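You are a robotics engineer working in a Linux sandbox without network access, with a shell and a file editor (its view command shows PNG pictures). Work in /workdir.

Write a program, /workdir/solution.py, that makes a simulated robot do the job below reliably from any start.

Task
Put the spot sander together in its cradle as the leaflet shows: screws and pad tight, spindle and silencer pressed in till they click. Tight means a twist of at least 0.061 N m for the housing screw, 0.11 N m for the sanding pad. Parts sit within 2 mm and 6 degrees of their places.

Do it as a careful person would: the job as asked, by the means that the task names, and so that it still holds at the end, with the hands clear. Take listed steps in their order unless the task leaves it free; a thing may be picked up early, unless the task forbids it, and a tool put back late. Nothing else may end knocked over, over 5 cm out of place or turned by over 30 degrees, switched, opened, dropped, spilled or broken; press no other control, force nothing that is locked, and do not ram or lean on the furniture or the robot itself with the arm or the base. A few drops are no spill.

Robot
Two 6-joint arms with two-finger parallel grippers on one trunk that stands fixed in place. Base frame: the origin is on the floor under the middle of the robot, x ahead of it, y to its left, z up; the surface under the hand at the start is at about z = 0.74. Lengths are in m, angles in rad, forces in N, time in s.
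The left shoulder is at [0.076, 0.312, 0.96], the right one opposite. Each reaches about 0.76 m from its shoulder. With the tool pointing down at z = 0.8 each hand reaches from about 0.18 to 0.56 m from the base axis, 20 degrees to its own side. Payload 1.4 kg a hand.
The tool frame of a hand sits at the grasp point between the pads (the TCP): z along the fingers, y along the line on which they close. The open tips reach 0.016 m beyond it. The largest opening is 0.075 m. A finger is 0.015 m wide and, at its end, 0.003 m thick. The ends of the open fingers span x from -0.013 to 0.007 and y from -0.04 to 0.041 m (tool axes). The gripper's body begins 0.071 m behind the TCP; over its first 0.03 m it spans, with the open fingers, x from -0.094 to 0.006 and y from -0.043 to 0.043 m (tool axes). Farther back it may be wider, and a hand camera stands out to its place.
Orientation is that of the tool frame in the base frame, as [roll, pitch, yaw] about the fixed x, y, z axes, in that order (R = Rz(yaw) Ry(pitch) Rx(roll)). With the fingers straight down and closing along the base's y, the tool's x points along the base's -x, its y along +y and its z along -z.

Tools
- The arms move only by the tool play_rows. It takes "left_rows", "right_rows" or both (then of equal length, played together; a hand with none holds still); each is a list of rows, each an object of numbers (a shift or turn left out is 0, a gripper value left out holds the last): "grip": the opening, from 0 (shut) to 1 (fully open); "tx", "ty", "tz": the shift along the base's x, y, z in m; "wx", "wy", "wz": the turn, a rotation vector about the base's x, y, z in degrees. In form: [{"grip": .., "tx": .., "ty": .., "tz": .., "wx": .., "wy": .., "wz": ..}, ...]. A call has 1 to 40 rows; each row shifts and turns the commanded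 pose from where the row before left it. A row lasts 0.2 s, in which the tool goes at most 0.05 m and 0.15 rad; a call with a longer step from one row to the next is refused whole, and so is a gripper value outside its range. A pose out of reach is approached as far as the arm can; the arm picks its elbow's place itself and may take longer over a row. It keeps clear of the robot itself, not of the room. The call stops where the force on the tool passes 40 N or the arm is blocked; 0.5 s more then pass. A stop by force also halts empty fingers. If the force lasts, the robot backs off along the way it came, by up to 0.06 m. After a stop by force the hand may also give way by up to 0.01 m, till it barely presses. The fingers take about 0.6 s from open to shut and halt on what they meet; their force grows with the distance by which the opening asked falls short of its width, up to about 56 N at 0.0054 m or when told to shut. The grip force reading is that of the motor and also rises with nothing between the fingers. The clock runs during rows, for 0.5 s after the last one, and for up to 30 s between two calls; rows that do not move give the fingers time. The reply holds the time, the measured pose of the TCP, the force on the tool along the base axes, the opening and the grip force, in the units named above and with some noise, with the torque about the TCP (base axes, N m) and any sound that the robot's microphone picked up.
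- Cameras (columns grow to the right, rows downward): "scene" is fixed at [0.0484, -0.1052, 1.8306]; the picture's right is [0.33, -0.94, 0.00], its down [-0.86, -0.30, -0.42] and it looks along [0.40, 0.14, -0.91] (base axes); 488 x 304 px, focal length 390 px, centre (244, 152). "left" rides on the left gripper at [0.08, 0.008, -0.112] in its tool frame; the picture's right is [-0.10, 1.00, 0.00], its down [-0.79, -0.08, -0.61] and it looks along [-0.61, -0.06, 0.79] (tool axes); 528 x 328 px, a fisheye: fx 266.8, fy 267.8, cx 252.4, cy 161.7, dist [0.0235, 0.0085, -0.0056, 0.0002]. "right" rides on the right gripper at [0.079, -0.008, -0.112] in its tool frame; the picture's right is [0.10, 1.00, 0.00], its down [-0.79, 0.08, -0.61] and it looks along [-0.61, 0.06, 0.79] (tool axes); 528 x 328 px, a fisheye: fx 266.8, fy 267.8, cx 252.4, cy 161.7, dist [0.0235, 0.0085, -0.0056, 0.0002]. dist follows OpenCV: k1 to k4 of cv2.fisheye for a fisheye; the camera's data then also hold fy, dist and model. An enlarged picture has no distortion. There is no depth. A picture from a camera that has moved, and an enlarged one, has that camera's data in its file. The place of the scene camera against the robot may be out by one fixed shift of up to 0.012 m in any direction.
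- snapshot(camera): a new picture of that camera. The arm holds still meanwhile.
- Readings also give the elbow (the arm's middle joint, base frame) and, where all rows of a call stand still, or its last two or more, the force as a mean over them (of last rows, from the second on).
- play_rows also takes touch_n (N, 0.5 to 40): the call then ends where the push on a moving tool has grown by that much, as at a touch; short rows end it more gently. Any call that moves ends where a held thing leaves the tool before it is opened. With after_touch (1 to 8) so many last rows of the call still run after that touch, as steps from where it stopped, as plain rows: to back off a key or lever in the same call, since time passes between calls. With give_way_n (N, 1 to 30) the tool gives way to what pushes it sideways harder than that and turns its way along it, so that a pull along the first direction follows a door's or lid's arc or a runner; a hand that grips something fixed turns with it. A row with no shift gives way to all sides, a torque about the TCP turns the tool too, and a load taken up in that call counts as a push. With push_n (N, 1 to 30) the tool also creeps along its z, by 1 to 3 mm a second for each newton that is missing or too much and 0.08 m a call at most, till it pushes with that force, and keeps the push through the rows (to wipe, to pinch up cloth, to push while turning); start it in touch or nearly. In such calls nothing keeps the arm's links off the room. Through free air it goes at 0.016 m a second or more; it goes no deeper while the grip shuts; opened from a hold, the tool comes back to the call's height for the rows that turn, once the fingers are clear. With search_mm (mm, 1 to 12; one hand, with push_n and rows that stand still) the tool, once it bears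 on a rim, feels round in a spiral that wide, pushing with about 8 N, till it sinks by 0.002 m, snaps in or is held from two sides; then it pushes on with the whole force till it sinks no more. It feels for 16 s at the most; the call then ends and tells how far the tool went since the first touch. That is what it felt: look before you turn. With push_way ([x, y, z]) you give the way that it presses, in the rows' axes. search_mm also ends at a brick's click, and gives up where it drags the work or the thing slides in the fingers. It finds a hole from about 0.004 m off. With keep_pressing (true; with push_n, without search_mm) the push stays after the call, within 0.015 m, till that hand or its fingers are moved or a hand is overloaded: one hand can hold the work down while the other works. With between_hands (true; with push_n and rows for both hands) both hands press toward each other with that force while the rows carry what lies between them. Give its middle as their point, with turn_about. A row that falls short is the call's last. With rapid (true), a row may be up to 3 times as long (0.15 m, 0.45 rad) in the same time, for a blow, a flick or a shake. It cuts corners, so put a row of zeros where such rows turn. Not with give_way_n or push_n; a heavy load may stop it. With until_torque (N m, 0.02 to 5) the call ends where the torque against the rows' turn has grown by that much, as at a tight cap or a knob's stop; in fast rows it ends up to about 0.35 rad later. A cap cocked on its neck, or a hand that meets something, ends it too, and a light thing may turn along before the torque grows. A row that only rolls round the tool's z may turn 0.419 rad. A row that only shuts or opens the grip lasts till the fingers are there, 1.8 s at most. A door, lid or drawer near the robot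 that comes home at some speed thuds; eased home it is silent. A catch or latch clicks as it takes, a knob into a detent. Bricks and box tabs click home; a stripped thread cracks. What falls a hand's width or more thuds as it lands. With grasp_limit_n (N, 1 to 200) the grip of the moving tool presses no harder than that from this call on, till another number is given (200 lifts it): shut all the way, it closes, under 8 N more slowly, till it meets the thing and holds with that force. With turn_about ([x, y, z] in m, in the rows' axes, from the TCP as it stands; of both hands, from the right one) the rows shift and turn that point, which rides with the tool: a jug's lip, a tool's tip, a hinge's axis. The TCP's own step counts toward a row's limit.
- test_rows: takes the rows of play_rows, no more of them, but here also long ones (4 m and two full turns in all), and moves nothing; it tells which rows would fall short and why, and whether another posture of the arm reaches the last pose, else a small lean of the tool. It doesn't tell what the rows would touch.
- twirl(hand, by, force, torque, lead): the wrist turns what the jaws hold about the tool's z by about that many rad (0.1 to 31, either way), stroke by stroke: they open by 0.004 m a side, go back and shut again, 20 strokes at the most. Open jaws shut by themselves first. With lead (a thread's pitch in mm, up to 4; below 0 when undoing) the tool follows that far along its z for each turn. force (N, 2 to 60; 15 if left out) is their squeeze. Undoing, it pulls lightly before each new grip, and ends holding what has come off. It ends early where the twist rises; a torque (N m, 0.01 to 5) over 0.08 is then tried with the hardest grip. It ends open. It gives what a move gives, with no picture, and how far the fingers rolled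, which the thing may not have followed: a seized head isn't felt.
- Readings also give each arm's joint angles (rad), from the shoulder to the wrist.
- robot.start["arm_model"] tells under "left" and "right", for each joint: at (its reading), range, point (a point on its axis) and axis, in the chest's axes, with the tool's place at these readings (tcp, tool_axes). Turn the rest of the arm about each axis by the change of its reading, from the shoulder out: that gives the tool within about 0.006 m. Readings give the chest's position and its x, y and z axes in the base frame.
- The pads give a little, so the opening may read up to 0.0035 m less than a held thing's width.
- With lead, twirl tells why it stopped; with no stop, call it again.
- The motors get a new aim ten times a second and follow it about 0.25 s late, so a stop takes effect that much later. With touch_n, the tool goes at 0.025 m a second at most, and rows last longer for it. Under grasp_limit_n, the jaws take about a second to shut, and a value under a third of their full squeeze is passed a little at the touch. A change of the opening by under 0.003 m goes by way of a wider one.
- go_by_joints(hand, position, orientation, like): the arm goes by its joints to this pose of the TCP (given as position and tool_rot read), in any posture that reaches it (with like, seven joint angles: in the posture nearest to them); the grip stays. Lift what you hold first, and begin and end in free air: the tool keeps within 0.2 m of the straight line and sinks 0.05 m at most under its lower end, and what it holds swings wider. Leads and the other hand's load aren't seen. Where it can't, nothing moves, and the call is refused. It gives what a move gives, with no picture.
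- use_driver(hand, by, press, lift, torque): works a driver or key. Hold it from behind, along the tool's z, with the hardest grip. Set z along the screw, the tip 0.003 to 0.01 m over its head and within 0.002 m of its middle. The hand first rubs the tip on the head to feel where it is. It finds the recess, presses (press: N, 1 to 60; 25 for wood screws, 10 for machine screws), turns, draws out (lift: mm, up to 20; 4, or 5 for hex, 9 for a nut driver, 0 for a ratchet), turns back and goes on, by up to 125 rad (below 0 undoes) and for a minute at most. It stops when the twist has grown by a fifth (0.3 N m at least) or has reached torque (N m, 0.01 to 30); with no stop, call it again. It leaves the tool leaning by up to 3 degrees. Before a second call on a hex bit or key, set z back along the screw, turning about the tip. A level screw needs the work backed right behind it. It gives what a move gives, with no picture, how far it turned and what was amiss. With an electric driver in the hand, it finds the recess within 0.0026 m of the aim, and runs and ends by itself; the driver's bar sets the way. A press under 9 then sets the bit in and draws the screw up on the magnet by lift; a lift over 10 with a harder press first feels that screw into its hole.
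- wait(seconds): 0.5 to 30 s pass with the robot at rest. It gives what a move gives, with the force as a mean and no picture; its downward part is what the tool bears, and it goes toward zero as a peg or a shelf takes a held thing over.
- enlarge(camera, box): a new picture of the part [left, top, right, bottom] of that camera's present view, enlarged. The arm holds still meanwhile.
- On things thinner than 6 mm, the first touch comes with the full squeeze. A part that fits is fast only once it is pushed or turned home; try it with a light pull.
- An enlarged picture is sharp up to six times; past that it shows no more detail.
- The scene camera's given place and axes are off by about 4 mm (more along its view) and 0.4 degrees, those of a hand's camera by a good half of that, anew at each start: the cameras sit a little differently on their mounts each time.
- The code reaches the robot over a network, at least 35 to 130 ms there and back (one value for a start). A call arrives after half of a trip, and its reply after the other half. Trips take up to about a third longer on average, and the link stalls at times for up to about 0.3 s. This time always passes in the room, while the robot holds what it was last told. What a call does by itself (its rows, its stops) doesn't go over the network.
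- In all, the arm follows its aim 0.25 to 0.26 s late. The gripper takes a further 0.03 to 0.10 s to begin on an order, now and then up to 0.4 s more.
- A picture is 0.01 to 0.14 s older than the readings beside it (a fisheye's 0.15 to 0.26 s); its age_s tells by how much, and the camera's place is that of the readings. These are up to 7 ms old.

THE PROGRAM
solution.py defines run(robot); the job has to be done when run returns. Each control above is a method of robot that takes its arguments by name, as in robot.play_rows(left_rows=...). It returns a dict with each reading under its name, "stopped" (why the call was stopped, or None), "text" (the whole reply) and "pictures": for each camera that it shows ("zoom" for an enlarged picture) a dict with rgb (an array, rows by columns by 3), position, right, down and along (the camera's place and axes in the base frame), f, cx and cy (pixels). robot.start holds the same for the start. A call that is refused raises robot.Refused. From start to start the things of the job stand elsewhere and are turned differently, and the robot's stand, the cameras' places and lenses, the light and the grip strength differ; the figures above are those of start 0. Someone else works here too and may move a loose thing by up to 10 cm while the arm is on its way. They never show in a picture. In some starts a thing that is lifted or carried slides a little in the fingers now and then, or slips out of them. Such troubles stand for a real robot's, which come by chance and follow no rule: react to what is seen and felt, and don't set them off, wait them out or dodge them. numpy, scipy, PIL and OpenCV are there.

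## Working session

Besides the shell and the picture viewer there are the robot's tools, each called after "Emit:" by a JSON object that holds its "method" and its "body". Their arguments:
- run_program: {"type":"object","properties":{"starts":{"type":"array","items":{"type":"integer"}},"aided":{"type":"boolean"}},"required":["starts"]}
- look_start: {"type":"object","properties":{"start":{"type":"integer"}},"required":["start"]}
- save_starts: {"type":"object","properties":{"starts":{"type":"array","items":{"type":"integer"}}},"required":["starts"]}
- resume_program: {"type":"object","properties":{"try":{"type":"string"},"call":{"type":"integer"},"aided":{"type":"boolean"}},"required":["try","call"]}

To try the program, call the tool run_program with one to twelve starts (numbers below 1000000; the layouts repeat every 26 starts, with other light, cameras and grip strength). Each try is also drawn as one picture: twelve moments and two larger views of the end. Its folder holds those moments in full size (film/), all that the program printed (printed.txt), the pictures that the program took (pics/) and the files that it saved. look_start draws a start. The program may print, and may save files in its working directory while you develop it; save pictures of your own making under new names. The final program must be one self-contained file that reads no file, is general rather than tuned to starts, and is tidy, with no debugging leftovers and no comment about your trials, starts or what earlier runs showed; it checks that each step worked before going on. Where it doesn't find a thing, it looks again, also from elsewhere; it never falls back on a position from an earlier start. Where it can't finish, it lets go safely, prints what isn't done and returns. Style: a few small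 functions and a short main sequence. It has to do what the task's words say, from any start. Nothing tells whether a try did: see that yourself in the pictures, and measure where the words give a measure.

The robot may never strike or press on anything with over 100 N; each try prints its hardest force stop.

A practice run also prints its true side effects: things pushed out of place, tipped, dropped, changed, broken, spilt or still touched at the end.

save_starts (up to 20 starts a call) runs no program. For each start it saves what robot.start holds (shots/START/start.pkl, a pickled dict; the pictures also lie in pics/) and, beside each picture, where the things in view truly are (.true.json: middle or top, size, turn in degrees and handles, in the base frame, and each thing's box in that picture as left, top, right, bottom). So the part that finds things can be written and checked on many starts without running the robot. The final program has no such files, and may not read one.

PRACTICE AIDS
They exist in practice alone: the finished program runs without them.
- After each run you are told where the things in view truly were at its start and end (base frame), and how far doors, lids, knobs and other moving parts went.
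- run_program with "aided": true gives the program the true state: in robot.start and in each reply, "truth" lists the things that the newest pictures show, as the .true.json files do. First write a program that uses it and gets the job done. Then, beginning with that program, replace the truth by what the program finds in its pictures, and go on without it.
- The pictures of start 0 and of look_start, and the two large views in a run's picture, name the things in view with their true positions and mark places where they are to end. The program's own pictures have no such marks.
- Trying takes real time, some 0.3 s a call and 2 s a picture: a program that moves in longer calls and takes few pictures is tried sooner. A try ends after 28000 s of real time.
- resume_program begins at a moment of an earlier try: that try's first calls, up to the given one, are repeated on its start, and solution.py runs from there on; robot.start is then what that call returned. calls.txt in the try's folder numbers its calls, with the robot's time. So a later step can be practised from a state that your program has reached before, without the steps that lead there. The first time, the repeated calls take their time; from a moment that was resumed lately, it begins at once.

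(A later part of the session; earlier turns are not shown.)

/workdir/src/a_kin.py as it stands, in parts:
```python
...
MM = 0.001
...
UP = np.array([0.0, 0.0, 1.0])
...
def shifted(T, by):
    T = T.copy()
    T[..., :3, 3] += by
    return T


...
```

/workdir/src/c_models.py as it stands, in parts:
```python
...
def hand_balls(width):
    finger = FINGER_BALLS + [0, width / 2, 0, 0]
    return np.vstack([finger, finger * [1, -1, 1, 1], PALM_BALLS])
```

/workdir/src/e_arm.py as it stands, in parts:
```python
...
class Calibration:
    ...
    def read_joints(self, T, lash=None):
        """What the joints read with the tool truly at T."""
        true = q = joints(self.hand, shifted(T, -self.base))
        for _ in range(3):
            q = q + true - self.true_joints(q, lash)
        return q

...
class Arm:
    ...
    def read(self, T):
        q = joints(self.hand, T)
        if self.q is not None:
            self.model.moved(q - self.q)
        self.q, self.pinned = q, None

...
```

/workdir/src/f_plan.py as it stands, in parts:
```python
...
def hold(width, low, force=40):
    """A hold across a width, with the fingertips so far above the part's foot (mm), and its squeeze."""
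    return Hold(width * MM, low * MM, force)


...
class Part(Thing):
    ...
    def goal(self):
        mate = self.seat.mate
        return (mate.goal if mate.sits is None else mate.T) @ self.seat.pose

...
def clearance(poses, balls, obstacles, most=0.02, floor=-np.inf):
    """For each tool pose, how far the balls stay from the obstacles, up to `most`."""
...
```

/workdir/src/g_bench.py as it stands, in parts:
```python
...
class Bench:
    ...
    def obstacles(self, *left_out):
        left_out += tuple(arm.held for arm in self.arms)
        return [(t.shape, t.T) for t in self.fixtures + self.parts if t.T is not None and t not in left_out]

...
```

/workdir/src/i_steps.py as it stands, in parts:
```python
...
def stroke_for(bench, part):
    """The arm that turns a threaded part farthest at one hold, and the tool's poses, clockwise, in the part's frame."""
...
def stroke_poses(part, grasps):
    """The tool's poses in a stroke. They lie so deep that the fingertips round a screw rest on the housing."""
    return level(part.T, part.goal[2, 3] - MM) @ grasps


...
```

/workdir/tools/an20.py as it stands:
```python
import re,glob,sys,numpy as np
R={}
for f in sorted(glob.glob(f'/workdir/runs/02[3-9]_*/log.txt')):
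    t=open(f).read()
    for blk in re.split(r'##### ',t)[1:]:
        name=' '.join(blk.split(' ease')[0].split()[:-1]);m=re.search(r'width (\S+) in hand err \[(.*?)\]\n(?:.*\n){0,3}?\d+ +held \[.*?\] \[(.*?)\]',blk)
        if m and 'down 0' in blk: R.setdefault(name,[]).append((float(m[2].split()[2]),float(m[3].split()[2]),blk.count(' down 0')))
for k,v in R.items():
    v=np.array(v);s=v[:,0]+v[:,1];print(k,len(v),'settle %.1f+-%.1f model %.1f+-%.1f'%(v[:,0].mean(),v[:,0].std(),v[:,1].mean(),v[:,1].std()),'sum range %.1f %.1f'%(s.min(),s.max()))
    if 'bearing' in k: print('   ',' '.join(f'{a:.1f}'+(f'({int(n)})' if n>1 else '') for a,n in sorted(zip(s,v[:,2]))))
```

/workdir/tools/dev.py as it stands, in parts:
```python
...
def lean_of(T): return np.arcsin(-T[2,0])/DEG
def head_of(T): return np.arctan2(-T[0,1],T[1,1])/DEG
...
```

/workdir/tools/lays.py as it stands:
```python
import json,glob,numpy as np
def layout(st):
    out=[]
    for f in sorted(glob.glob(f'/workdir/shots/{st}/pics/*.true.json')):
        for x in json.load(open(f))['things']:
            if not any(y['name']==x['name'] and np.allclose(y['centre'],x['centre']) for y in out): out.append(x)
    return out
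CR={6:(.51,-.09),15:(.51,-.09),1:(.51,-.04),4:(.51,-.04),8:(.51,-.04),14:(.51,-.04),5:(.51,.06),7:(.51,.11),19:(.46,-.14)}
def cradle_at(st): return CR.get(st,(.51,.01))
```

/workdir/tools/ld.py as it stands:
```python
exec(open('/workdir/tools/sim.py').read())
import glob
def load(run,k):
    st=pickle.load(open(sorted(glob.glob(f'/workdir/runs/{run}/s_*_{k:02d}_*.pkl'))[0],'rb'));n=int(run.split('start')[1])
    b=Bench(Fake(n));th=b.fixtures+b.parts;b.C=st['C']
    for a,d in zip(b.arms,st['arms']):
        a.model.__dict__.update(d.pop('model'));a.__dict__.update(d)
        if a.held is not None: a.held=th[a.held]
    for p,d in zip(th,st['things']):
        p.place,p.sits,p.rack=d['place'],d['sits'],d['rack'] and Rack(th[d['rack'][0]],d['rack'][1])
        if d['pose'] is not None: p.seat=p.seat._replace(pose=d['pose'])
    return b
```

```bash
cd /workdir; for f in runs/024_start*/log.txt runs/022_start*/log.txt runs/023_start*/log.txt runs/019_start*/log.txt; do [ -f $f ] && awk -v f=$(echo $f | cut -d/ -f2) '/=====/{s=$3" "$NF} /TROUBLE/{$1=$1; print f, "["s"]", substr($0,1,90)}' $f; done | awk '{k=$1" "$2; c[k]++; if(c[k]<=3) print}' | cut -c1-140; python3 tools/an20.py 2>/dev/null | tail -30 | cut -c1-200
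```

```text
024_start1 [10 plate] 314 TROUBLE the grey plate is not where it was
024_start11 [11 bearing] 432 TROUBLE the second bearing does not go in
024_start16 [19 spindle] 699 TROUBLE the spindle is not where it was
024_start16 [19 spindle] 732 TROUBLE the left arm does not get there
024_start16 [19 spindle] 738 TROUBLE the left arm does not get there
024_start17 [11 bearing] 370 TROUBLE the second bearing does not go in
024_start17 [11 bearing] 463 TROUBLE the second bearing does not go in
024_start17 [16 screw] 660 TROUBLE the fingers miss the screw
024_start17 [16 screw] 669 TROUBLE the screw is not where it was
024_start17 [16 screw] 748 TROUBLE the fingers miss the screw
024_start17 [22 pad] 1071 TROUBLE the fingers miss the pad
024_start17 [22 pad] 1096 TROUBLE the fingers miss the pad
024_start17 [22 pad] 1120 TROUBLE the fingers miss the pad
024_start18 [1 bearing] 142 TROUBLE the first bearing does not go in
024_start18 [10 plate] 374 TROUBLE the grey plate is not where it was
024_start18 [18 screw] 759 TROUBLE the screw does not stand in its thread
024_start3 [9 vane] 294 TROUBLE the vane slipped out of the fingers
024_start3 [11 bearing] 384 TROUBLE the fingers missed the second bearing
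024_start5 [2 plate] 69 TROUBLE the bronze plate is not where it was
024_start5 [16 screw] 480 TROUBLE the screw does not stand in its thread
024_start5 [16 screw] 486 TROUBLE the screw does not stand in its thread
024_start5 [16 screw] 492 TROUBLE the screw does not stand in its thread
024_start5 [18 screw] 701 TROUBLE the screw does not stand in its thread
024_start5 [19 spindle] 749 TROUBLE the right arm does not get there
024_start5 [19 spindle] 755 TROUBLE the right arm does not get there
024_start5 [19 spindle] 760 TROUBLE the right arm does not get there
024_start6 [11 bearing] 382 TROUBLE the second bearing does not go in
024_start7 [14 screw] 595 TROUBLE the screw does not go in
024_start7 [14 screw] 734 TROUBLE the screw does not go in
024_start7 [14 screw] 738 TROUBLE the right arm does not get there
024_start7 [16 screw] 795 TROUBLE the left arm was stopped on its way
024_start7 [16 screw] 808 TROUBLE the left arm was stopped on its way
024_start7 [16 screw] 821 TROUBLE the left arm was stopped on its way
024_start7 [17 screw] 863 TROUBLE the screw is not where it was
024_start7 [17 screw] 876 TROUBLE the screw is not where it was
024_start7 [17 screw] 889 TROUBLE the screw is not where it was
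024_start7 [19 spindle] 1338 TROUBLE the spindle does not go in
024_start7 [19 spindle] 1367 TROUBLE the left arm does not get there
024_start7 [19 spindle] 1372 TROUBLE the left arm was stopped on its way
022_start0 [1 bearing] 67 TROUBLE the fingers missed the first bearing
022_start0 [5 vane] 161 TROUBLE the vane does not show in the fingers
022_start0 [5 vane] 174 TROUBLE the vane does not show in the fingers
022_start0 [5 vane] 183 TROUBLE the vane does not show in the fingers
022_start1 [4 cylinder] 136 TROUBLE the cylinder slipped out of the fingers
022_start1 [5 vane] 197 TROUBLE the vane does not show in the fingers
022_start1 [5 vane] 252 TROUBLE the vane does not show in the fingers
022_start1 [5 vane] 277 TROUBLE the vane does not show in the fingers
022_start11 [2 plate] 76 TROUBLE no hand can take the bronze plate to its seat
022_start11 [2 plate] 146 TROUBLE not to be seen: bronze plate
022_start17 [5 vane] 165 TROUBLE the vane does not show in the fingers
022_start2 [5 vane] 152 TROUBLE the vane does not show in the fingers
022_start2 [5 vane] 173 TROUBLE the vane does not show in the fingers
022_start2 [5 vane] 186 TROUBLE the vane does not show in the fingers
022_start3 [3 rotor] 96 TROUBLE the rotor slipped out of the fingers
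022_start3 [3 rotor] 111 TROUBLE the rotor is not where it was
022_start3 [3 rotor] 128 TROUBLE the hand does not get to the rotor
022_start3 [4 cylinder] 164 TROUBLE the hand does not get to the cylinder
022_start3 [5 vane] 349 TROUBLE the vane does not show in the fingers
022_start3 [5 vane] 370 TROUBLE the vane does not show in the fingers
022_start4 [5 vane] 180 TROUBLE the vane does not show in the fingers
022_start4 [5 vane] 201 TROUBLE the vane does not show in the fingers
022_start4 [5 vane] 218 TROUBLE the vane does not show in the fingers
022_start5 [1 bearing] 45 TROUBLE the first bearing is not where it was
022_start6 [2 plate] 94 TROUBLE no hand can take the bronze plate to its seat
022_start6 [5 vane] 167 TROUBLE the vane is not where it was
022_start6 [5 vane] 196 TROUBLE the vane is not where it was
022_start6 [5 vane] 214 TROUBLE the vane is not where it was
022_start7 [3 rotor] 126 TROUBLE the rotor does not show in its seat
022_start7 [4 cylinder] 132 TROUBLE the cylinder is not where it was
023_start0 [8 vane] 253 TROUBLE no hand can take the vane to its seat
023_start0 [8 vane] 258 TROUBLE no hand can take the vane to its seat
023_start0 [8 vane] 262 TROUBLE no hand can take the vane to its seat
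023_start0 [9 vane] 358 TROUBLE the vane does not go in
023_start0 [9 vane] 424 TROUBLE the fingers missed the vane
023_start1 [4 cylinder] 139 TROUBLE the cylinder slipped out of the fingers
023_start1 [10 plate] 315 TROUBLE the grey plate slipped out of the fingers
023_start1 [10 plate] 380 TROUBLE not to be seen: grey plate
023_start1 [10 plate] 443 TROUBLE not to be seen: grey plate
023_start10 [2 plate] 65 TROUBLE the bronze plate is not where it was
023_start10 [16 screw] 478 TROUBLE the screw does not come tight
023_start10 [16 screw] 481 TROUBLE the left arm was stopped on its way
023_start10 [16 screw] 536 TROUBLE the left arm was stopped on its way
023_start10 [19 spindle] 563 TROUBLE the right arm was stopped on its way
023_start10 [19 spindle] 565 TROUBLE the right arm was stopped on its way
023_start10 [19 spindle] 582 TROUBLE the right arm was stopped on its way
023_start11 [2 plate] 73 TROUBLE no hand can take the bronze plate to its seat
023_start11 [2 plate] 143 TROUBLE not to be seen: bronze plate
023_start11 [2 plate] 206 TROUBLE not to be seen: bronze plate
023_start19 [19 spindle] 812 TROUBLE the hand does not get to the spindle
023_start2 [11 bearing] 408 TROUBLE the second bearing does not go in
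023_start2 [12 housing] 477 TROUBLE the housing is not where it was
023_start2 [13 screw] 568 TROUBLE the cradle is out of sight
023_start2 [13 screw] 576 TROUBLE the right arm was stopped on its way
023_start2 [13 screw] 578 TROUBLE the right arm was stopped on its way
023_start2 [14 screw] 611 TROUBLE the right arm was stopped on its way
023_start2 [14 screw] 613 TROUBLE the right arm was stopped on its way
023_start2 [14 screw] 615 TROUBLE the right arm was stopped on its way
023_start2 [15 screw] 698 TROUBLE the cradle is out of sight
023_start2 [15 screw] 707 TROUBLE the right arm was stopped on its way
023_start2 [15 screw] 730 TROUBLE the cradle is out of sight
023_start2 [16 screw] 749 TROUBLE the screw is not where it was
023_start2 [16 screw] 762 TROUBLE the screw is not where it was
023_start2 [16 screw] 787 TROUBLE the screw is not where it was
023_start2 [17 screw] 1089 TROUBLE the cradle is out of sight
023_start2 [17 screw] 1104 TROUBLE the cradle is out of sight
023_start2 [17 screw] 1108 TROUBLE the right arm was stopped on its way
023_start2 [18 screw] 1145 TROUBLE the screw is not where it was
023_start2 [18 screw] 1165 TROUBLE the screw is not where it was
023_start2 [18 screw] 1195 TROUBLE the screw is not where it was
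023_start2 [19 spindle] 1421 TROUBLE the hand does not get to the spindle
023_start2 [19 spindle] 1435 TROUBLE the hand does not get to the spindle
023_start2 [19 spindle] 1449 TROUBLE the hand does not get to the spindle
023_start3 [11 bearing] 410 TROUBLE the fingers missed the second bearing
023_start4 [11 bearing] 309 TROUBLE the second bearing does not go in
023_start4 [11 bearing] 400 TROUBLE the second bearing does not go in
023_start4 [13 screw] 510 TROUBLE the cradle is out of sight
023_start4 [13 screw] 515 TROUBLE the right arm was stopped on its way
023_start4 [13 screw] 534 TROUBLE the cradle is out of sight
023_start4 [16 screw] 549 TROUBLE the screw is not where it was
023_start4 [16 screw] 581 TROUBLE the screw is not where it was
023_start4 [16 screw] 620 TROUBLE the fingers missed the screw
023_start4 [19 spindle] 981 TROUBLE the right arm was stopped on its way
023_start4 [19 spindle] 989 TROUBLE the spindle is not where it was
023_start4 [19 spindle] 1003 TROUBLE the hand does not get to the spindle
023_start4 [22 pad] 1409 TROUBLE the pad does not come tight
023_start5 [2 plate] 65 TROUBLE the bronze plate is not where it was
023_start5 [7 vane] 214 TROUBLE the vane is not where it was
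023_start5 [7 vane] 271 TROUBLE the vane is not where it was
023_start5 [7 vane] 284 TROUBLE the vane is not where it was
023_start5 [16 screw] 537 TROUBLE the screw does not stand in its thread
023_start5 [16 screw] 751 TROUBLE the screw does not come tight
023_start5 [17 screw] 842 TROUBLE the screw does not stand in its thread
023_start6 [16 screw] 570 TROUBLE the left arm refused a move: row 1 steps farther than a row can; nothing moved
023_start6 [16 screw] 573 TROUBLE the left arm was stopped on its way
023_start6 [16 screw] 576 TROUBLE the left arm was stopped on its way
023_start6 [17 screw] 587 TROUBLE the left arm was stopped on its way
023_start7 [13 screw] 274 TROUBLE the screw does not show in the fingers
023_start7 [13 screw] 399 TROUBLE the screw does not go in
023_start7 [19 spindle] 604 TROUBLE the left arm was stopped on its way
023_start7 [19 spindle] 646 TROUBLE the hand does not get to the spindle
023_start7 [19 spindle] 673 TROUBLE the hand does not get to the spindle
023_start8 [16 screw] 486 TROUBLE the screw does not come tight
023_start8 [16 screw] 489 TROUBLE the left arm was stopped on its way
023_start8 [16 screw] 496 TROUBLE the left arm was stopped on its way
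023_start8 [19 spindle] 522 TROUBLE the right arm was stopped on its way
023_start8 [19 spindle] 530 TROUBLE the spindle is not where it was
023_start8 [19 spindle] 546 TROUBLE the right arm was stopped on its way
first bearing 24 settle -0.8+-0.6 model -0.5+-0.7 sum range -2.5 0.6
    -2.5(8) -2.4 -2.4(7) -2.1 -2.1 -2.1 -2.0 -1.9 -1.6 -1.5 -1.3 -1.3 -1.1 -1.1 -1.0 -0.9 -0.9 -0.8 -0.8 -0.3 -0.1 0.0 0.0 0.6
bronze plate 22 settle -0.8+-1.0 model 0.3+-0.8 sum range -2.1 1.2
rotor 22 settle -1.1+-0.8 model 0.4+-0.4 sum range -2.8 1.1
cylinder 22 settle -0.7+-0.5 model 0.2+-0.5 sum range -1.7 0.6
grey plate 21 settle -0.8+-0.6 model 0.4+-0.6 sum range -1.8 1.3
second bearing 27 settle -0.6+-0.9 model -0.1+-1.1 sum range -3.4 0.9
    -3.4(8) -3.1(8) -2.3(8) -2.2 -2.0(4) -1.9(8) -1.9(8) -1.8(8) -1.8(8) -1.3 -1.1(3) -0.8 -0.7 -0.5 -0.3 -0.1 0.0 0.0(6) 0.1 0.3 0.3 0.7 0.8 0.8 0.8 0.8 0.9
housing 20 settle -0.0+-0.7 model -0.5+-0.5 sum range -2.0 0.8
spindle 12 settle -0.6+-0.3 model -0.5+-1.0 sum range -2.8 0.5
silencer 8 settle -0.2+-1.2 model -0.3+-0.6 sum range -2.2 1.7
pad 11 settle -0.1+-1.4 model -0.1+-0.1 sum range -2.7 1.6
screw 1 settle -1.8+-0.0 model 0.2+-0.0 sum range -1.6 -1.6
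```

```bash
cd /workdir; for x in 022_start1 022_start3 023_start1 024_start3; do echo "--- $x"; grep -B5 -A4 "slipped out" runs/$x/log.txt | grep -v "see \|in rack" | cut -c1-150; done; for x in 024_start1 024_start3 023_start3 ; do echo "--- $x"; grep "left the tool" -B2 runs/$x/log.txt | cut -c1-140 | head -20; done
```

```text
--- 022_start1
130    located [2.7 -2.9 0.0 0.1 0.2 -0.4]
133    width 55.6 in hand err [-1.2 -0.0 -2.3]
135    held [0.89] [-2.6 0.5 -0.6 0.2 -0.7 -0.1]
135    seat ease 0.8 heading -27.67 lean 17.3
136   ! stopped in row 8 (right hand): the held thing left the tool; the commanded pose is now the measured one
136 TROUBLE the cylinder slipped out of the fingers
144    found 0 cylinder 0.85 [-149.5 148.8 0.0 0.0 0.0 166.3]
144 ##### cylinder right ease 0.94 direct True lean 18.0
147    located [3.5 -1.6 0.0 0.1 0.2 -0.6]
150    width 55.3 in hand err [-0.3 -0.0 -1.1]
--- 022_start3
91    located [0.3 -0.2 0.0 0.1 -0.1 0.0]
93    width 31.2 in hand err [0.2 0.0 -0.8]
95    held [0.78] [0.7 0.1 0.2 -0.1 0.4 0.1]
95    seat ease 0.5 heading -12.51 lean 30.48
96   ! stopped in row 8 (left hand): the held thing left the tool; the commanded pose is now the measured one
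96 TROUBLE the rotor slipped out of the fingers
--- 023_start1
134    located [1.3 0.6 0.1 0.1 0.2 0.2]
136    width 55.3 in hand err [-1.9 -0.0 -2.8]
138    held [0.85] [-1.7 0.4 -0.4 0.1 -0.5 -0.0]
138    seat ease 0.84 heading -23.65 lean 17.53
139   ! stopped in row 29 (right hand): the held thing left the tool; the commanded pose is now the measured one
139 TROUBLE the cylinder slipped out of the fingers
--
308    located [-2.6 -0.4 -0.0 -0.2 0.1 -0.5]
312    width 55.0 in hand err [-0.9 -0.0 -0.9]
314    held [0.76] [0.6 0.3 -0.1 0.3 0.2 -0.1]
314    seat ease 0.88 heading 3.87 lean 18.03
315   ! stopped in row 11 (right hand): the held thing left the tool; the commanded pose is now the measured one
315 TROUBLE the grey plate slipped out of the fingers
380 TROUBLE not to be seen: grey plate
443 TROUBLE not to be seen: grey plate
506 TROUBLE not to be seen: grey plate
506 FAILED 10 not to be seen: grey plate 
--- 024_start3
290    located [-1.6 -0.6 -0.0 1.4 -1.1 -2.0]
293    width 2.0 in hand err [0.2 0.0 1.3]
294   ! stopped in row 6 (left hand): the held thing left the tool; the commanded pose is now the measured one
294 TROUBLE the vane slipped out of the fingers
297    resync [0.2 4.8 1.6 0.1 0.1 0.6]
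300 ##### vane left ease 0.76 direct True lean 18.0
--- 024_start1
501    stroke 116 miss [2.35 1.67 4.31] z 4.9 w 6.2 
502    stroke 116 miss [2.94 2.08 4.38] z 5.3 w 6.9 
503   ! stopped in row 6 (left hand): the held thing left the tool; the commanded pose is now the measured one
503    stroke 116 miss [ 3.38 -9.42  9.16] z 9.6 w 0.3 stopped in row 6 (left hand): the held thing left the tool; 
--- 024_start3
293    in rack 0.73 [-0.1 -0.4 0.0 1.2 -0.1 -2.7] [59.8 240.2 -0.0 0.2 -0.1 -0.8]
293    width 2.0 in hand err [0.2 0.0 1.3]
294   ! stopped in row 6 (left hand): the held thing left the tool; the commanded pose is now the measured one
--- 023_start3
405 ##### second bearing left ease 1.11 direct True lean 18.0
407    located [1.2 -0.2 -0.0 -0.0 -0.1 -0.6]
410   ! stopped in row 1 (left hand): the held thing left the tool; the commanded pose is now the measured one
```

```bash
cd /workdir; cat src/c_models.py | sed -n 1,147p
```

```text
# ---------------------------------------------------------------- the bench and the parts
# The bench frame stands on the table under the sander's axis, with the handle along -y.

PINS = [polar(23.5, a) for a in (30, 150)]
SCREW_HOLES = [polar(32.8, a) for a in (90, 210, 330)]
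SILENCER_HOLE = (0, -66.05)
VANE_PLACES, SCREW_PLACES = (-68, -34, 0, 34, 68), (100, 68, 36)


def cradle_shape():
    s = Shape(2.5).box((119.5, 169.6), 0, 11.1, (0, -15), edges='t')
    for side in (-1, 1):
        s.ring(3.9, 12.4, (48 * side, 58.2)).ring(3.9, 12.4, (48 * side, -88.4))
        s.box((13.7, 23.8), 12.5, 33.7, (21.63 * side, -68.05))
    for a in (90, 200, 340):
        s.box((15.74, 27.8), 12.5, 33.7, polar(46.65, a), a)
    return s


def head_shape():
    s = Shape(2.0).disc(38, 12, 38, rims=(1,), wall=False).bore(14.2, 35, 38, rims=(0, 1)).bore(6.45, 20, 35)
    for at in SCREW_HOLES:
        s.bore(2.5, 20, 38, at, dark=1)
    for at in PINS:
        s.disc(1.8, 38, 71, at, rims=())
    s.box((28, 46.8), 12, 36.6, (0, -60.5), edges='t').bore(5.26, 20, 36.6, SILENCER_HOLE, dark=1)
    return s.box((7.5, 7.2), 38, 45, (0, -34.5), edges='').box((18, 50), 14, 34, (0, -108), edges='')


def pinned_shape(height):
    s = Shape().disc(27.9, 0, height)
    for at in PINS:
        s.bore(2.2, 0, height, at, dark=1)
    return s


def rotor_shape():
    s = Shape(1).disc(16, 2, 22, rims=()).disc(9, 0, 2, rims=(), wall=False).bore(6.33, 0, 22, dark=1)
    s.ring(16, 2, gaps=(72 * DEG, 2.4)).ring(16, 22, gaps=(72 * DEG, 2.4))
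    for a in range(0, 360, 72):
        R = rot((0, 0, a * DEG))
        s.box((9, 3.56), 0, 22, polar(12.64, a), a, edges='', hollow=True)
        s.line(R @ [8.14, -1.78, 22], R @ [8.14, 1.78, 22], R[:, 0])
        for y in (-1.78, 1.78):
            s.line(R @ [8.14, y, 22], R @ [15.9, y, 22], -np.sign(y) * R[:, 1]).line(R @ [15.9, y, 2], R @ [15.9, y, 22])
    return s


def vane_shape():
    s = Shape(0.8).box((7.5, 2.9), 0, 19)
    for x in (-3.75, 3.75) * 3:
        s.line((x, -1.45, 0), (x, 1.45, 0))
    return s


def housing_shape():
    s = Shape(2).disc(38, 0, 44).disc(18, 44, 55.6).bore(6.63, 0, 55.6, dark=1).bore(28.3, -1, 40, rims=())
    for at in SCREW_HOLES:
        s.bore(2.44, 0, 44, at, dark=1)
    for side in (-1, 1):
        s.line((1.6 * side, -19, 44.1), (1.6 * side, -37.5, 44.1), (side, 0, 0))
    return s


def rack_shapes():
    vanes = Shape(2).box((24, 170), 0, 13.85, edges='ts')
    for y in VANE_PLACES:
        vanes.box((8.2, 3.6), 7, 14, (0, y), edges='t', hollow=True)
    screws = Shape(2.5).box((40, 240), 0, 45, edges='ts').bore(6.4, 0, 45, (0, -65), dark=1).bore(5.5, 36, 45, (0, -2), dark=1)
    for y in SCREW_PLACES:
        screws.bore(2.8, 9, 45, (0, y), dark=1)
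    return vanes, screws, Shape(2.5).box((36, 170), 0, 43.8, edges='ts').bore(4.5, 36, 43.8, (0, 45), dark=1)


CRADLE, HEAD = cradle_shape(), head_shape()
VANE_RACK, SCREW_RACK, PAD_RACK = rack_shapes()
HEX_KEY = Shape().box((70, 25), 102, 130, (-1, -53), edges='').disc(5, 40, 110, (0, -53), rims=(), wall=False)
LEAFLET = Shape().hull([(x, y, z) for x, z in ((-5, 0), (148, 265), (200, 0)) for y in (-215, 215)])
TRUNK = Shape().box((390, 900), -100, 140, edges='')

BEARING = Shape(1).disc(13.8, 0, 8).bore(6.56, 0, 8, rims=(0, 1)).ring(11.83, 8, dark=1).ring(8.55, 8, dark=-1)
BRONZE_PLATE = pinned_shape(8).bore(9.5, 0, 8)
GREY_PLATE = pinned_shape(8).bore(14.45, 3, 8, rims=(0, 1)).bore(6.75, 0, 3)
CYLINDER = pinned_shape(20).bore(18.86, 0, 20, (0, -2), rims=(0, 1))
ROTOR, HOUSING = rotor_shape(), housing_shape()
VANE = vane_shape()
SCREW = Shape(0.8).disc(2.4, 0, 50.2, rims=()).ring(2.35, 0.1).ring(2.35, 0.11).disc(4, 50.2, 55)
SPINDLE = Shape().disc(6.09, 4, 60.3, rims=()).disc(4, 0, 4, rims=(), wall=False).disc(19.8, 60.3, 75.9, rims=(0,))
SPINDLE.ring(19.5, 75.9).bore(4.85, 67, 75.9)
SILENCER = Shape(1).disc(5, 0, 9.1, rims=(0,)).disc(8.05, 9.1, 13.1).disc(7, 13.1, 28, rims=(1,))
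PAD = Shape(2).disc(4, 0, 14.5, rims=()).disc(31, 14.5, 26.9)


# ---------------------------------------------------------------- the hand, in the tool frame

FINGER_SECTIONS = np.array([(16, 5.6, -4.5, 2.2), (3, 6.9, -14.6, 4.6), (-12, 7.6, -26, 7), (-25, 8.2, -37, 11.5),
                            (-45, 9.2, -58, 19), (-60, 10, -94, 23)])


def finger_shape(side):
    """A finger with its pad at y = 0. A section is its z, the x of its two edges and its thickness."""
    s = Shape(1)
    corners = np.array([[(x, y * side, z) for x in (front, back) for y in (0, thick)] for z, front, back, thick in FINGER_SECTIONS])
    for a, b in zip(corners, corners[1:]):
        s.hull(np.vstack([a, b]))
    outer = np.array([(6.3, 3.18, 14.8), (6.9, 4.88, 3), (7.3, 6.05, -5), (7.6, 6.92, -12), (8.2, 11.45, -25)])
    inner = np.array([(5.6, 0.53, 16), (-4.5, 0.16, 16), (-23, 0.16, -8), (-36, 0.96, -25)])
    for points, dark in ((outer * (1, side, 1), -side), (inner * (1, side, 1), side)):
            s.line(a, b, (0, dark, 0))
    for _ in range(3):
        s.line((5.6, 0.3 * side, 16), (5.6, 1.3 * side, 16), -UP)
    return s


FINGERS = {side: finger_shape(side) for side in (-1, 1)}
PALM = Shape().box((112, 100), -78, -56, (-40, 0), edges='').disc(32, -200, -78, (-44, 0), rims=(), wall=False)
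CAMERA = Shape().box((110, 40), -136, -102, (48, 0), edges='')
LINK = Shape().disc(55, -50, 50)


def fingers(width):
    return [(FINGERS[side], flat(y=side * width / 2)) for side in (-1, 1)]


def finger_balls():
    """Balls (x, y, z, radius) that fill the finger on the +y side."""
    balls = []
    for z in (15, 13, 10.5, 8, 5, 2, -1, -4, -8, -12, -17, -22, -28, -35, -43, -52):
        front, back, thick = (np.interp(-z, -FINGER_SECTIONS[:, 0], FINGER_SECTIONS[:, k]) for k in (1, 2, 3))
        r = min(thick / 2, 5)
        for y in {r, thick - r}:
            balls += [(x, y, z, r) for x in np.linspace(front - r, back + r, int((front - back) / max(2.2, 1.3 * r)) + 1)]
    return np.array(balls) * MM


FINGER_BALLS = finger_balls()
PALM_BALLS = np.array([(x, y, -68, 12) for x in range(0, -91, -15) for y in range(-48, 49, 16)]
                      + [(x, 0, -122, 10) for x in range(-5, 76, 10)] + [(85, y, -118, 16) for y in (-8, 8)]
                      + [(-44, 0, z, 40) for z in (-110, -140, -170, -200)]) * MM


def hand_balls(width):
    finger = FINGER_BALLS + [0, width / 2, 0, 0]
    return np.vstack([finger, finger * [1, -1, 1, 1], PALM_BALLS])
```

```bash
cd /workdir; cat tools/sim.py | head -40; cat tools/an18.py; python3 tools/an18.py 024 | cut -c1-220
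```

```text
exec(open('/workdir/tools/lib.py').read())
from lays import *
class Fake:
    def __init__(s,st): s.start=pickle.load(open(f'/workdir/shots/{st}/start.pkl','rb'))
def fake_bench(st):
    C=np.array([*cradle_at(st),.74]);b=Bench(Fake(st));b.centre_on(C-AHEAD);k=0
    for r,t in zip(b.racks,((60,240),(-25,-300),(80,-290))): r.place=at(*t,0)
    find_leaflet(b)
    nm={'bronze end plate':b.bronze,'slotted rotor':b.rotor,'motor cylinder':b.cylinder,'grey end plate':b.grey,'motor housing':b.housing}
    for x in layout(st):
        p=np.array(x['centre'])-C
        if x['name'] in nm: nm[x['name']].place=flat(p[0],p[1],0,(x['yaw']+(0 if 'rotor' in x['name'] else 90))*DEG)
        if x['name']=='ball bearing': b.bearings[k].place=flat(p[0],p[1]);k+=1
        if x['name']=='sander spindle': b.spindle.place=flat(*p,(x['yaw']-90)*DEG)@pose(R=rot((0,76.2*DEG,0)))@flat(0,0,-.038)
    return b
VERBOSE=False
def fp(T): return fmt(gap(I4,T))
def log(*a): print(*a)
def lean_of(T): return np.arcsin(-T[2,0])/DEG
def head_of(T): return np.arctan2(-T[0,1],T[1,1])/DEG
import re,glob,sys,numpy as np
np.set_printoptions(precision=1,suppress=True,linewidth=200)
for f in sorted(glob.glob(f'/workdir/runs/{sys.argv[1]}_*/log.txt')):
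    t=open(f).read();out=[]
    for blk in re.split(r'===== ',t):
        if not re.match(r'\d+ tightening',blk): continue
        h=re.findall(r'screw down (\w+) (\w+) (\d+) lean (\S+)',blk)
        if not h: continue
        m=np.array([[float(x) for x in a.split()]+[float(z)] for a,z in re.findall(r'stroke \d+ miss \[(.*?)\] z (\S+)',blk)]).reshape(-1,4)
        hard=re.findall(r'hard (\S+) (\w+)',blk);n=blk.count(' onto ');sim=re.findall(r'sim (\S+)',blk)
        print(f.split('start')[1].split('/')[0],blk[:2],h[0][1][0],h[0][2],'L'+h[0][3][:-2],'n',len(m),'xy',m[:,:2].mean(0) if len(m) else '','max',np.abs(m[:,:2]).max(0) if len(m) else '','z %.1f'%m[:,3].mean() if len(m) else '','onto',n,'blk',blk.count('blocked (hand on something outside)'),'hard',' '.join(a[:-2]+('*' if b=='True' else '') for a,b in hard))
0 16 l 128 L30 n 19 xy [2.3 0.5] max [3.2 9.7] z 4.9 onto 4 blk 0 hard 32* 24* 24*
0 17 r 164 L30 n 16 xy [1.9 0.9] max [4.6 4.4] z 4.5 onto 4 blk 0 hard 16* 12*
0 18 l 56 L30 n 46 xy [2.4 1.5] max [3. 2.] z 4.7 onto 5 blk 0 hard 40* 8* 4*
0 22 l 136 L36 n 9 xy [-1.5 -0.3] max [3.4 0.6] z -2.3 onto 3 blk 0 hard 0* 0*
1 16 l 120 L30 n 21 xy [2.5 1.3] max [3.7 9.4] z 5.3 onto 4 blk 0 hard 28* 28*
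1 17 r 168 L30 n 15 xy [2.  1.2] max [3.4 1.5] z 4.1 onto 3 blk 0 hard 8* 8*
1 18 r 44 L24 n 58 xy [1.8 0.9] max [2.9 1.4] z 4.3 onto 4 blk 0 hard 40* 24* 4*
1 22 r 152 L36 n 8 xy [-1.2  0.7] max [2.3 0.8] z -1.3 onto 3 blk 0 hard 0* 4*
11 16 l 132 L30 n 19 xy [2.6 0.5] max [4.3 9.7] z 5.9 onto 5 blk 0 hard 28 16* 8*
11 17 r 168 L30 n 16 xy [ 1.4 -0.3] max [ 7.7 12.7] z 3.8 onto 7 blk 0 hard 20 8* 8*
11 18 l 64 L24 n 39 xy [2.1 0.5] max [3.1 1.2] z 4.9 onto 3 blk 0 hard 24* 20*
11 22 l 140 L36 n 9 xy [0.4 0. ] max [1.9 0.4] z 1.0 onto 3 blk 0 hard 0* 0*
13 16 l 120 L30 n 21 xy [2.1 1.5] max [3.1 6.5] z 4.3 onto 5 blk 0 hard 44* 0* 0*
13 17 r 168 L30 n 15 xy [1.3 1.6] max [2.  1.9] z 2.9 onto 3 blk 0 hard 28* 20*
13 18 l 56 L30 n 45 xy [1.9 1.3] max [2.8 2. ] z 3.7 onto 3 blk 0 hard 20* 20*
13 22 l 128 L36 n 9 xy [-0.9  0.6] max [11.1  1.2] z -1.1 onto 4 blk 0 hard 0* 4*
16 16 l 136 L30 n 18 xy [1.9 0.5] max [ 4.5 12.4] z 4.0 onto 3 blk 0 hard 28* 24*
16 17 r 168 L30 n 15 xy [0.7 1.1] max [1.3 2. ] z 1.9 onto 3 blk 0 hard 16* 12*
16 18 l 68 L24 n 36 xy [1.2 1.5] max [2.4 2. ] z 3.1 onto 3 blk 0 hard 4* 4*
17 16 l 132 L30 n 19 xy [4.1 0.3] max [10.8 10.2] z 7.0 onto 17 blk 0 hard 28* 0*
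17 17 r 168 L30 n 15 xy [0.6 0.7] max [7.6 6. ] z 3.5 onto 4 blk 0 hard 28* 24*
17 18 l 76 L24 n 32 xy [2.  0.4] max [5.6 2.4] z 5.0 onto 5 blk 0 hard 40* 0* 8*
17 22 l 140 L30 n 9 xy [ 1.  -1.8] max [2.  2.1] z 3.0 onto 10 blk 0 hard 
18 16 l 120 L30 n 21 xy [2.  0.5] max [ 4.9 11.3] z 4.5 onto 5 blk 0 hard 40* 24* 4*
18 17 r 160 L30 n 15 xy [1.2 0.4] max [2.2 1. ] z 3.0 onto 3 blk 0 hard 8* 4*
18 18 l 56 L30 n 85 xy [2.2 0.7] max [3.2 1.6] z 4.3 onto 4 blk 0 hard 28* 4*
18 22 l 132 L36 n 9 xy [-0.7  0.2] max [3.  0.7] z -0.6 onto 3 blk 0 hard 0* 0*
3 16 l 132 L30 n 19 xy [1.9 1.7] max [2.4 2. ] z 3.7 onto 3 blk 0 hard 28* 28*
3 17 r 168 L30 n 15 xy [1.4 1.4] max [2.1 2. ] z 3.2 onto 3 blk 0 hard 12* 8*
3 18 l 68 L24 n 36 xy [1.6 1.2] max [3.3 1.9] z 3.9 onto 3 blk 0 hard 4* 4*
3 22 l 144 L36 n 8 xy [ 1.3 -0.1] max [2.5 0.5] z 2.6 onto 3 blk 0 hard 0* 4*
5 16 l 132 L30 n 19 xy [2.3 1. ] max [3.2 1.5] z 4.3 onto 6 blk 0 hard 32* 0* 32* 0* 4*
5 17 l 136 L30 n 18 xy [2.1 0.2] max [3.1 0.8] z 4.6 onto 7 blk 0 hard 36* 0* 36* 36* 4* 4*
5 18 l 80 L24 n 31 xy [1.6 0.8] max [2.4 1.2] z 3.7 onto 3 blk 0 hard 8* 0*
5 22 l 164 L30 n 7 xy [-0.2 -0.9] max [1.2 1.3] z 1.0 onto 4 blk 0 hard 0* 4*
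6 16 l 96 L36 n 26 xy [ 0.6 -1.1] max [10.5  6.4] z 3.0 onto 10 blk 0 hard 52 0* 36* 8* 8*
6 17 r 168 L30 n 15 xy [1.3 0.4] max [2.1 1. ] z 3.2 onto 4 blk 0 hard 20 8* 4*
6 18 r 56 L18 n 45 xy [0.9 0.7] max [2.8 1.3] z 2.9 onto 4 blk 0 hard 52 0* 0*
6 22 r 156 L24 n 8 xy [-1.2  0.3] max [2.1 1.4] z -2.4 onto 3 blk 0 hard 0* 4*
7 16 l 112 L6 n 6 xy [-9.4 -7.1] max [13.3  7.8] z 5.1 onto 6 blk 10 hard 
7 18 l 80 L18 n 31 xy [ 2.2 -0. ] max [4.6 0.6] z 5.4 onto 4 blk 0 hard 44* 0* 0*
```

```bash
cd /workdir; cat > tools/an21.py <<'EOF'
exec(open('/workdir/tools/ld.py').read())
np.set_printoptions(precision=1,suppress=True,linewidth=250)
for run in sys.argv[1:]:
    b=load(run,15)
    for part in b.screws:
        arm,g=stroke_for(b,part);P=stroke_poses(part,g);obs=b.obstacles(part);fl=part.goal[2,3]+part.hold.low+3*MM
        q=arm.model.read_joints(P)
        print(run,arm.hand,'lean %.0f'%lean_of(g[0]),'head %.0f..%.0f'%(head_of(P[0]),head_of(P[-1])),'J6 %.2f..%.2f'%(q[0,5],q[-1,5]),'J5 %.2f..%.2f'%(q[0,4],q[-1,4]),'elbow %.2f..%.2f min %.2f'%(q[0,2],q[-1,2],q[:,2].min()),'J4 %.2f..%.2f'%(q[0,3],q[-1,3]))
        for w in (17,14,8): print('    w',w,(clearance(shifted(P[::3],2.7*MM*UP),hand_balls(w*MM),obs,.02,fl)*1e3))
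EOF
python3 tools/an21.py 024_start0 024_start7 024_start17; grep -A45 "===== 16" runs/024_start0/log.txt | grep "stroke\|onto\|hard" | cut -c1-110
```

```text
024_start0 left lean 30 head 12..-112 J6 -0.73..1.52 J5 0.38..-0.50 elbow 1.26..0.65 min 0.65 J4 0.68..1.34
    w 17 [1.  2.3 2.2 1.4 1.3 1.9 3.3 5.2 7.4 7.4 5.2]
    w 14 [2.4 3.7 3.7 2.8 2.5 2.8 3.8 5.3 7.1 7.1 5.3]
    w 8 [5.4 6.7 6.6 5.6 4.9 4.7 4.9 5.6 6.7 6.7 5.6]
024_start0 right lean 30 head 112..-44 J6 -1.45..1.44 J5 0.55..-0.49 elbow 0.77..0.79 min 0.77 J4 1.26..1.24
    w 17 [2.4 1.7 1.2 1.6 2.8 4.5 6.7 8.2 5.9 3.9 2.3 1.4 1.3 2. ]
    w 14 [3.9 3.1 2.5 2.6 3.4 4.7 6.5 7.8 5.8 4.2 3.1 2.5 2.7 3.5]
    w 8 [6.9 6.  5.1 4.7 4.8 5.3 6.3 7.1 5.9 5.1 4.7 4.8 5.4 6.3]
024_start0 left lean 24 head -8..-56 J6 -0.43..0.39 J5 0.20..-0.15 elbow 0.63..0.65 min 0.63 J4 0.99..0.97
    w 17 [3.4 5.5 7.1 4.8 2.7]
    w 14 [3.5 5.3 6.6 4.7 3. ]
    w 8 [4.  5.  5.9 4.7 3.8]
024_start7 left lean 6 head 96..-12 J6 -2.00..-0.15 J5 0.10..0.02 elbow 1.00..0.67 min 0.67 J4 1.30..1.31
    w 17 [8.7 8.6 6.3 4.3 2.7 1.6 1.1 1.4 2.  1.3]
    w 14 [8.3 8.3 6.3 4.6 3.4 2.6 2.5 2.9 3.5 2.8]
    w 8 [7.9 7.8 6.6 5.6 5.  4.8 5.1 5.7 6.5 5.8]
024_start7 left lean 30 head 104..-36 J6 -2.91..-0.38 J5 0.16..0.19 elbow -0.18..1.58 min -0.18 J4 2.30..0.48
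    w 17 [20.  20.  20.  20.  20.  15.7  4.6  2.3  2.3  2.3  2.3  3. ]
    w 14 [20.  20.  20.  20.  20.  15.7  4.6  2.3  2.3  2.3  2.3  3. ]
    w 8 [20.  20.  20.  20.  20.  15.7  4.6  2.3  2.3  2.3  2.3  3. ]
024_start7 left lean 18 head 12..-64 J6 -0.63..0.68 J5 0.18..-0.20 elbow 0.72..0.67 min 0.67 J4 1.13..1.18
    w 17 [1.4 2.9 4.9 7.2 7.2 4.9 2.9]
    w 14 [2.2 3.2 4.9 6.9 6.9 4.9 3.2]
    w 8 [3.9 4.3 5.1 6.4 6.4 5.1 4.3]
024_start17 left lean 30 head 11..-117 J6 -0.74..1.60 J5 0.35..-0.52 elbow 1.38..0.68 min 0.68 J4 0.55..1.30
    w 17 [1.  2.3 2.3 1.5 1.3 2.  3.3 5.2 7.5 7.5 5.2]
    w 14 [2.5 3.8 3.7 2.9 2.5 2.8 3.8 5.3 7.1 7.1 5.3]
    w 8 [5.4 6.7 6.6 5.7 4.9 4.7 4.9 5.6 6.7 6.7 5.6]
024_start17 right lean 30 head 119..-45 J6 -1.56..1.49 J5 0.53..-0.53 elbow 0.77..0.84 min 0.77 J4 1.25..1.19
    w 17 [2.3 2.2 1.4 1.3 2.  3.3 5.2 7.4 7.5 5.2 3.3 2.  1.3 1.4]
    w 14 [3.8 3.7 2.9 2.5 2.8 3.8 5.3 7.1 7.1 5.3 3.8 2.8 2.5 2.9]
    w 8 [6.7 6.6 5.7 4.9 4.7 4.9 5.6 6.7 6.7 5.6 4.9 4.7 4.9 5.7]
024_start17 left lean 24 head 3..-65 J6 -0.65..0.52 J5 0.24..-0.23 elbow 0.71..0.75 min 0.71 J4 0.92..0.88
    w 17 [1.6 3.4 5.5 7.1 4.8 2.7]
    w 14 [2.1 3.5 5.3 6.6 4.7 3. ]
    w 8 [3.4 4.  5.  5.9 4.7 3.8]
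450    onto 28 [0.5 0.4 4.6 0.0 -0.4 0.0] w 7.0 height 4.7
451    stroke 124 miss [3.24 1.01 3.53] z 4.7 w 7.0 
452    stroke 124 miss [2.78 0.17 3.66] z 4.6 w 7.0 
453    stroke 124 miss [2.51 1.29 3.84] z 4.6 w 6.9 
454    stroke 124 miss [2.39 1.56 3.91] z 4.6 w 6.9 
455    stroke 124 miss [2.53 1.26 3.64] z 4.4 w 6.9 
456    stroke 124 miss [1.67 0.91 4.31] z 4.6 w 6.9 
457    stroke 124 miss [2.54 1.02 4.02] z 4.8 w 7.0 
458    stroke 124 miss [2.29 1.08 4.19] z 4.8 w 7.0 
459    stroke 124 miss [1.79 0.81 4.26] z 4.6 w 7.0 
460    stroke 124 miss [2.41 1.27 4.28] z 4.9 w 7.1 
461    stroke 124 miss [2.98 1.39 4.06] z 5.0 w 7.0 
462    stroke 124 miss [2.26 1.07 4.15] z 4.7 w 6.9 
463    stroke 124 miss [3.08 0.52 3.89] z 4.9 w 6.6 
464    stroke 124 miss [2.65 1.5  3.94] z 4.7 w 6.4 
465    stroke 124 miss [2.17 1.42 4.12] z 4.7 w 6.3 
466    stroke 124 miss [2.38 1.22 4.36] z 5.0 w 6.3 
467    stroke 124 miss [1.98 1.47 4.61] z 5.0 w 6.3 
468    stroke 124 miss [2.54 0.41 4.17] z 4.9 w 6.3 
469    stroke 112 miss [ 0.16 -9.68  9.27] z 8.0 w 0.0 stopped in row 7 (left hand): the held thing left the t
477    onto 28 [1.7 -1.0 4.2 0.1 -0.3 0.0] w 7.1 height -0.2
479    hard 32.0 True w 6.6 [ 1.16 -2.31  5.  ]
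487    onto 56 [0.0 -0.9 4.6 -0.1 -0.3 -0.2] w 6.8 height -0.6
488    hard 24.0 True w 6.0 [-1.16 -1.41  4.82]
496    onto 56 [0.5 -0.2 4.6 0.1 -0.0 -0.1] w 6.9 height -0.7
497    hard 24.0 True w 6.0 [-0.67 -1.1   4.86]
```

```bash
cd /workdir; awk '/===== 13/,/===== 14/' runs/024_start7/log.txt | grep -v "see " | cut -c1-150 | tail -32; awk '/===== 19/,/===== 20/' runs/024_start7/log.txt | grep  "down\|home" | cut -c1-120 | head -12; grep -h " home " runs/024_start*/log.txt | awk '{print $3}' | sort | uniq -c
```

```text
395 ===== 13 fitting the screw
395 ##### screw left ease 0.76 direct True lean 30.0
397    in rack 0.86 [0.0 -0.1 0.0 -0.1 -0.0 0.0] [-24.7 -299.3 0.0 -0.1 0.0 0.2]
397    located [0.0 1.2 -0.1 -0.1 0.0 0.2]
400    in rack 0.67 [0.1 0.0 0.0 0.5 0.4 -0.0] [-24.8 -299.5 0.0 -0.1 0.0 0.1]
400    regrip 7.1 [-1.3 1.2 -4.4 -0.4 -0.4 0.2]
405    in rack 0.73 [0.1 0.1 0.0 0.2 0.5 0.0] [-25.1 -299.6 0.0 -0.1 0.0 0.1]
405    width 7.1 in hand err [-2.2 -0.0 -0.5]
407    seat ease 0.71 heading -22.66 lean 26.28
411    miss out -0.22 across -0.23 z 2.8 [0.38 0.49 0.01] False [-4.  7.  4. -4. -3. -2.]
413    down 0 out 0.86 across -0.40 in by 2.1 [ 0.11 -0.26  0.04]
415    home 3.0 out -13.36 across 1.53 height 37.0 [1.79 2.18 0.39]
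418    home 3.0 out -12.85 across 1.46 height 36.0 [ 1.94  2.73 -2.2 ]
421    home 6.0 out -10.22 across 1.43 height 34.7 [ 1.41  2.48 -0.89]
424    home 6.0 out -8.83 across 1.65 height 31.6 [ 1.73  2.15 -1.  ]
427    home 9.0 out -6.81 across 1.47 height 28.2 [1.24 1.86 0.68]
431    result 0.88 60 [-0.0 -0.1 2.8 0.8 -0.6 0.0]
431    TRUE housing screw [ 0. 33. 64.] -40.0 0
431 == saved 13 screw real 1396 sim 641.7
431 ===== 14 fitting the screw
1280    down 0 out -1.33 across 0.10 in by 0.8 [0.3  0.47 0.43]
1282    down 1 out -3.48 across 0.47 in by 3.9 [0.78 0.82 0.33]
1295    down 0 out -2.19 across 0.03 in by 2.3 [ 0.66  0.55 -0.22]
1300    down 0 out -3.11 across 0.29 in by 4.0 [0.47 0.31 0.18]
1305    down 0 out -1.93 across 0.04 in by 2.1 [ 0.31  0.35 -0.1 ]
1314    down 0 out 0.05 across -0.76 in by 0.1 [ 0.41  0.71 -0.15]
1316    down 1 out -2.75 across 0.28 in by 3.6 [ 0.7   0.85 -0.3 ]
1323    down 0 out -1.99 across 0.72 in by 2.4 [ 0.26  0.45 -0.03]
1330    down 0 out -1.81 across -0.69 in by 2.1 [-0.13  0.41  0.18]
1337    down 0 out -1.76 across 0.73 in by 2.4 [ 0.34  0.54 -0.27]
    135 3.0
      3 6.0
      1 9.0
```

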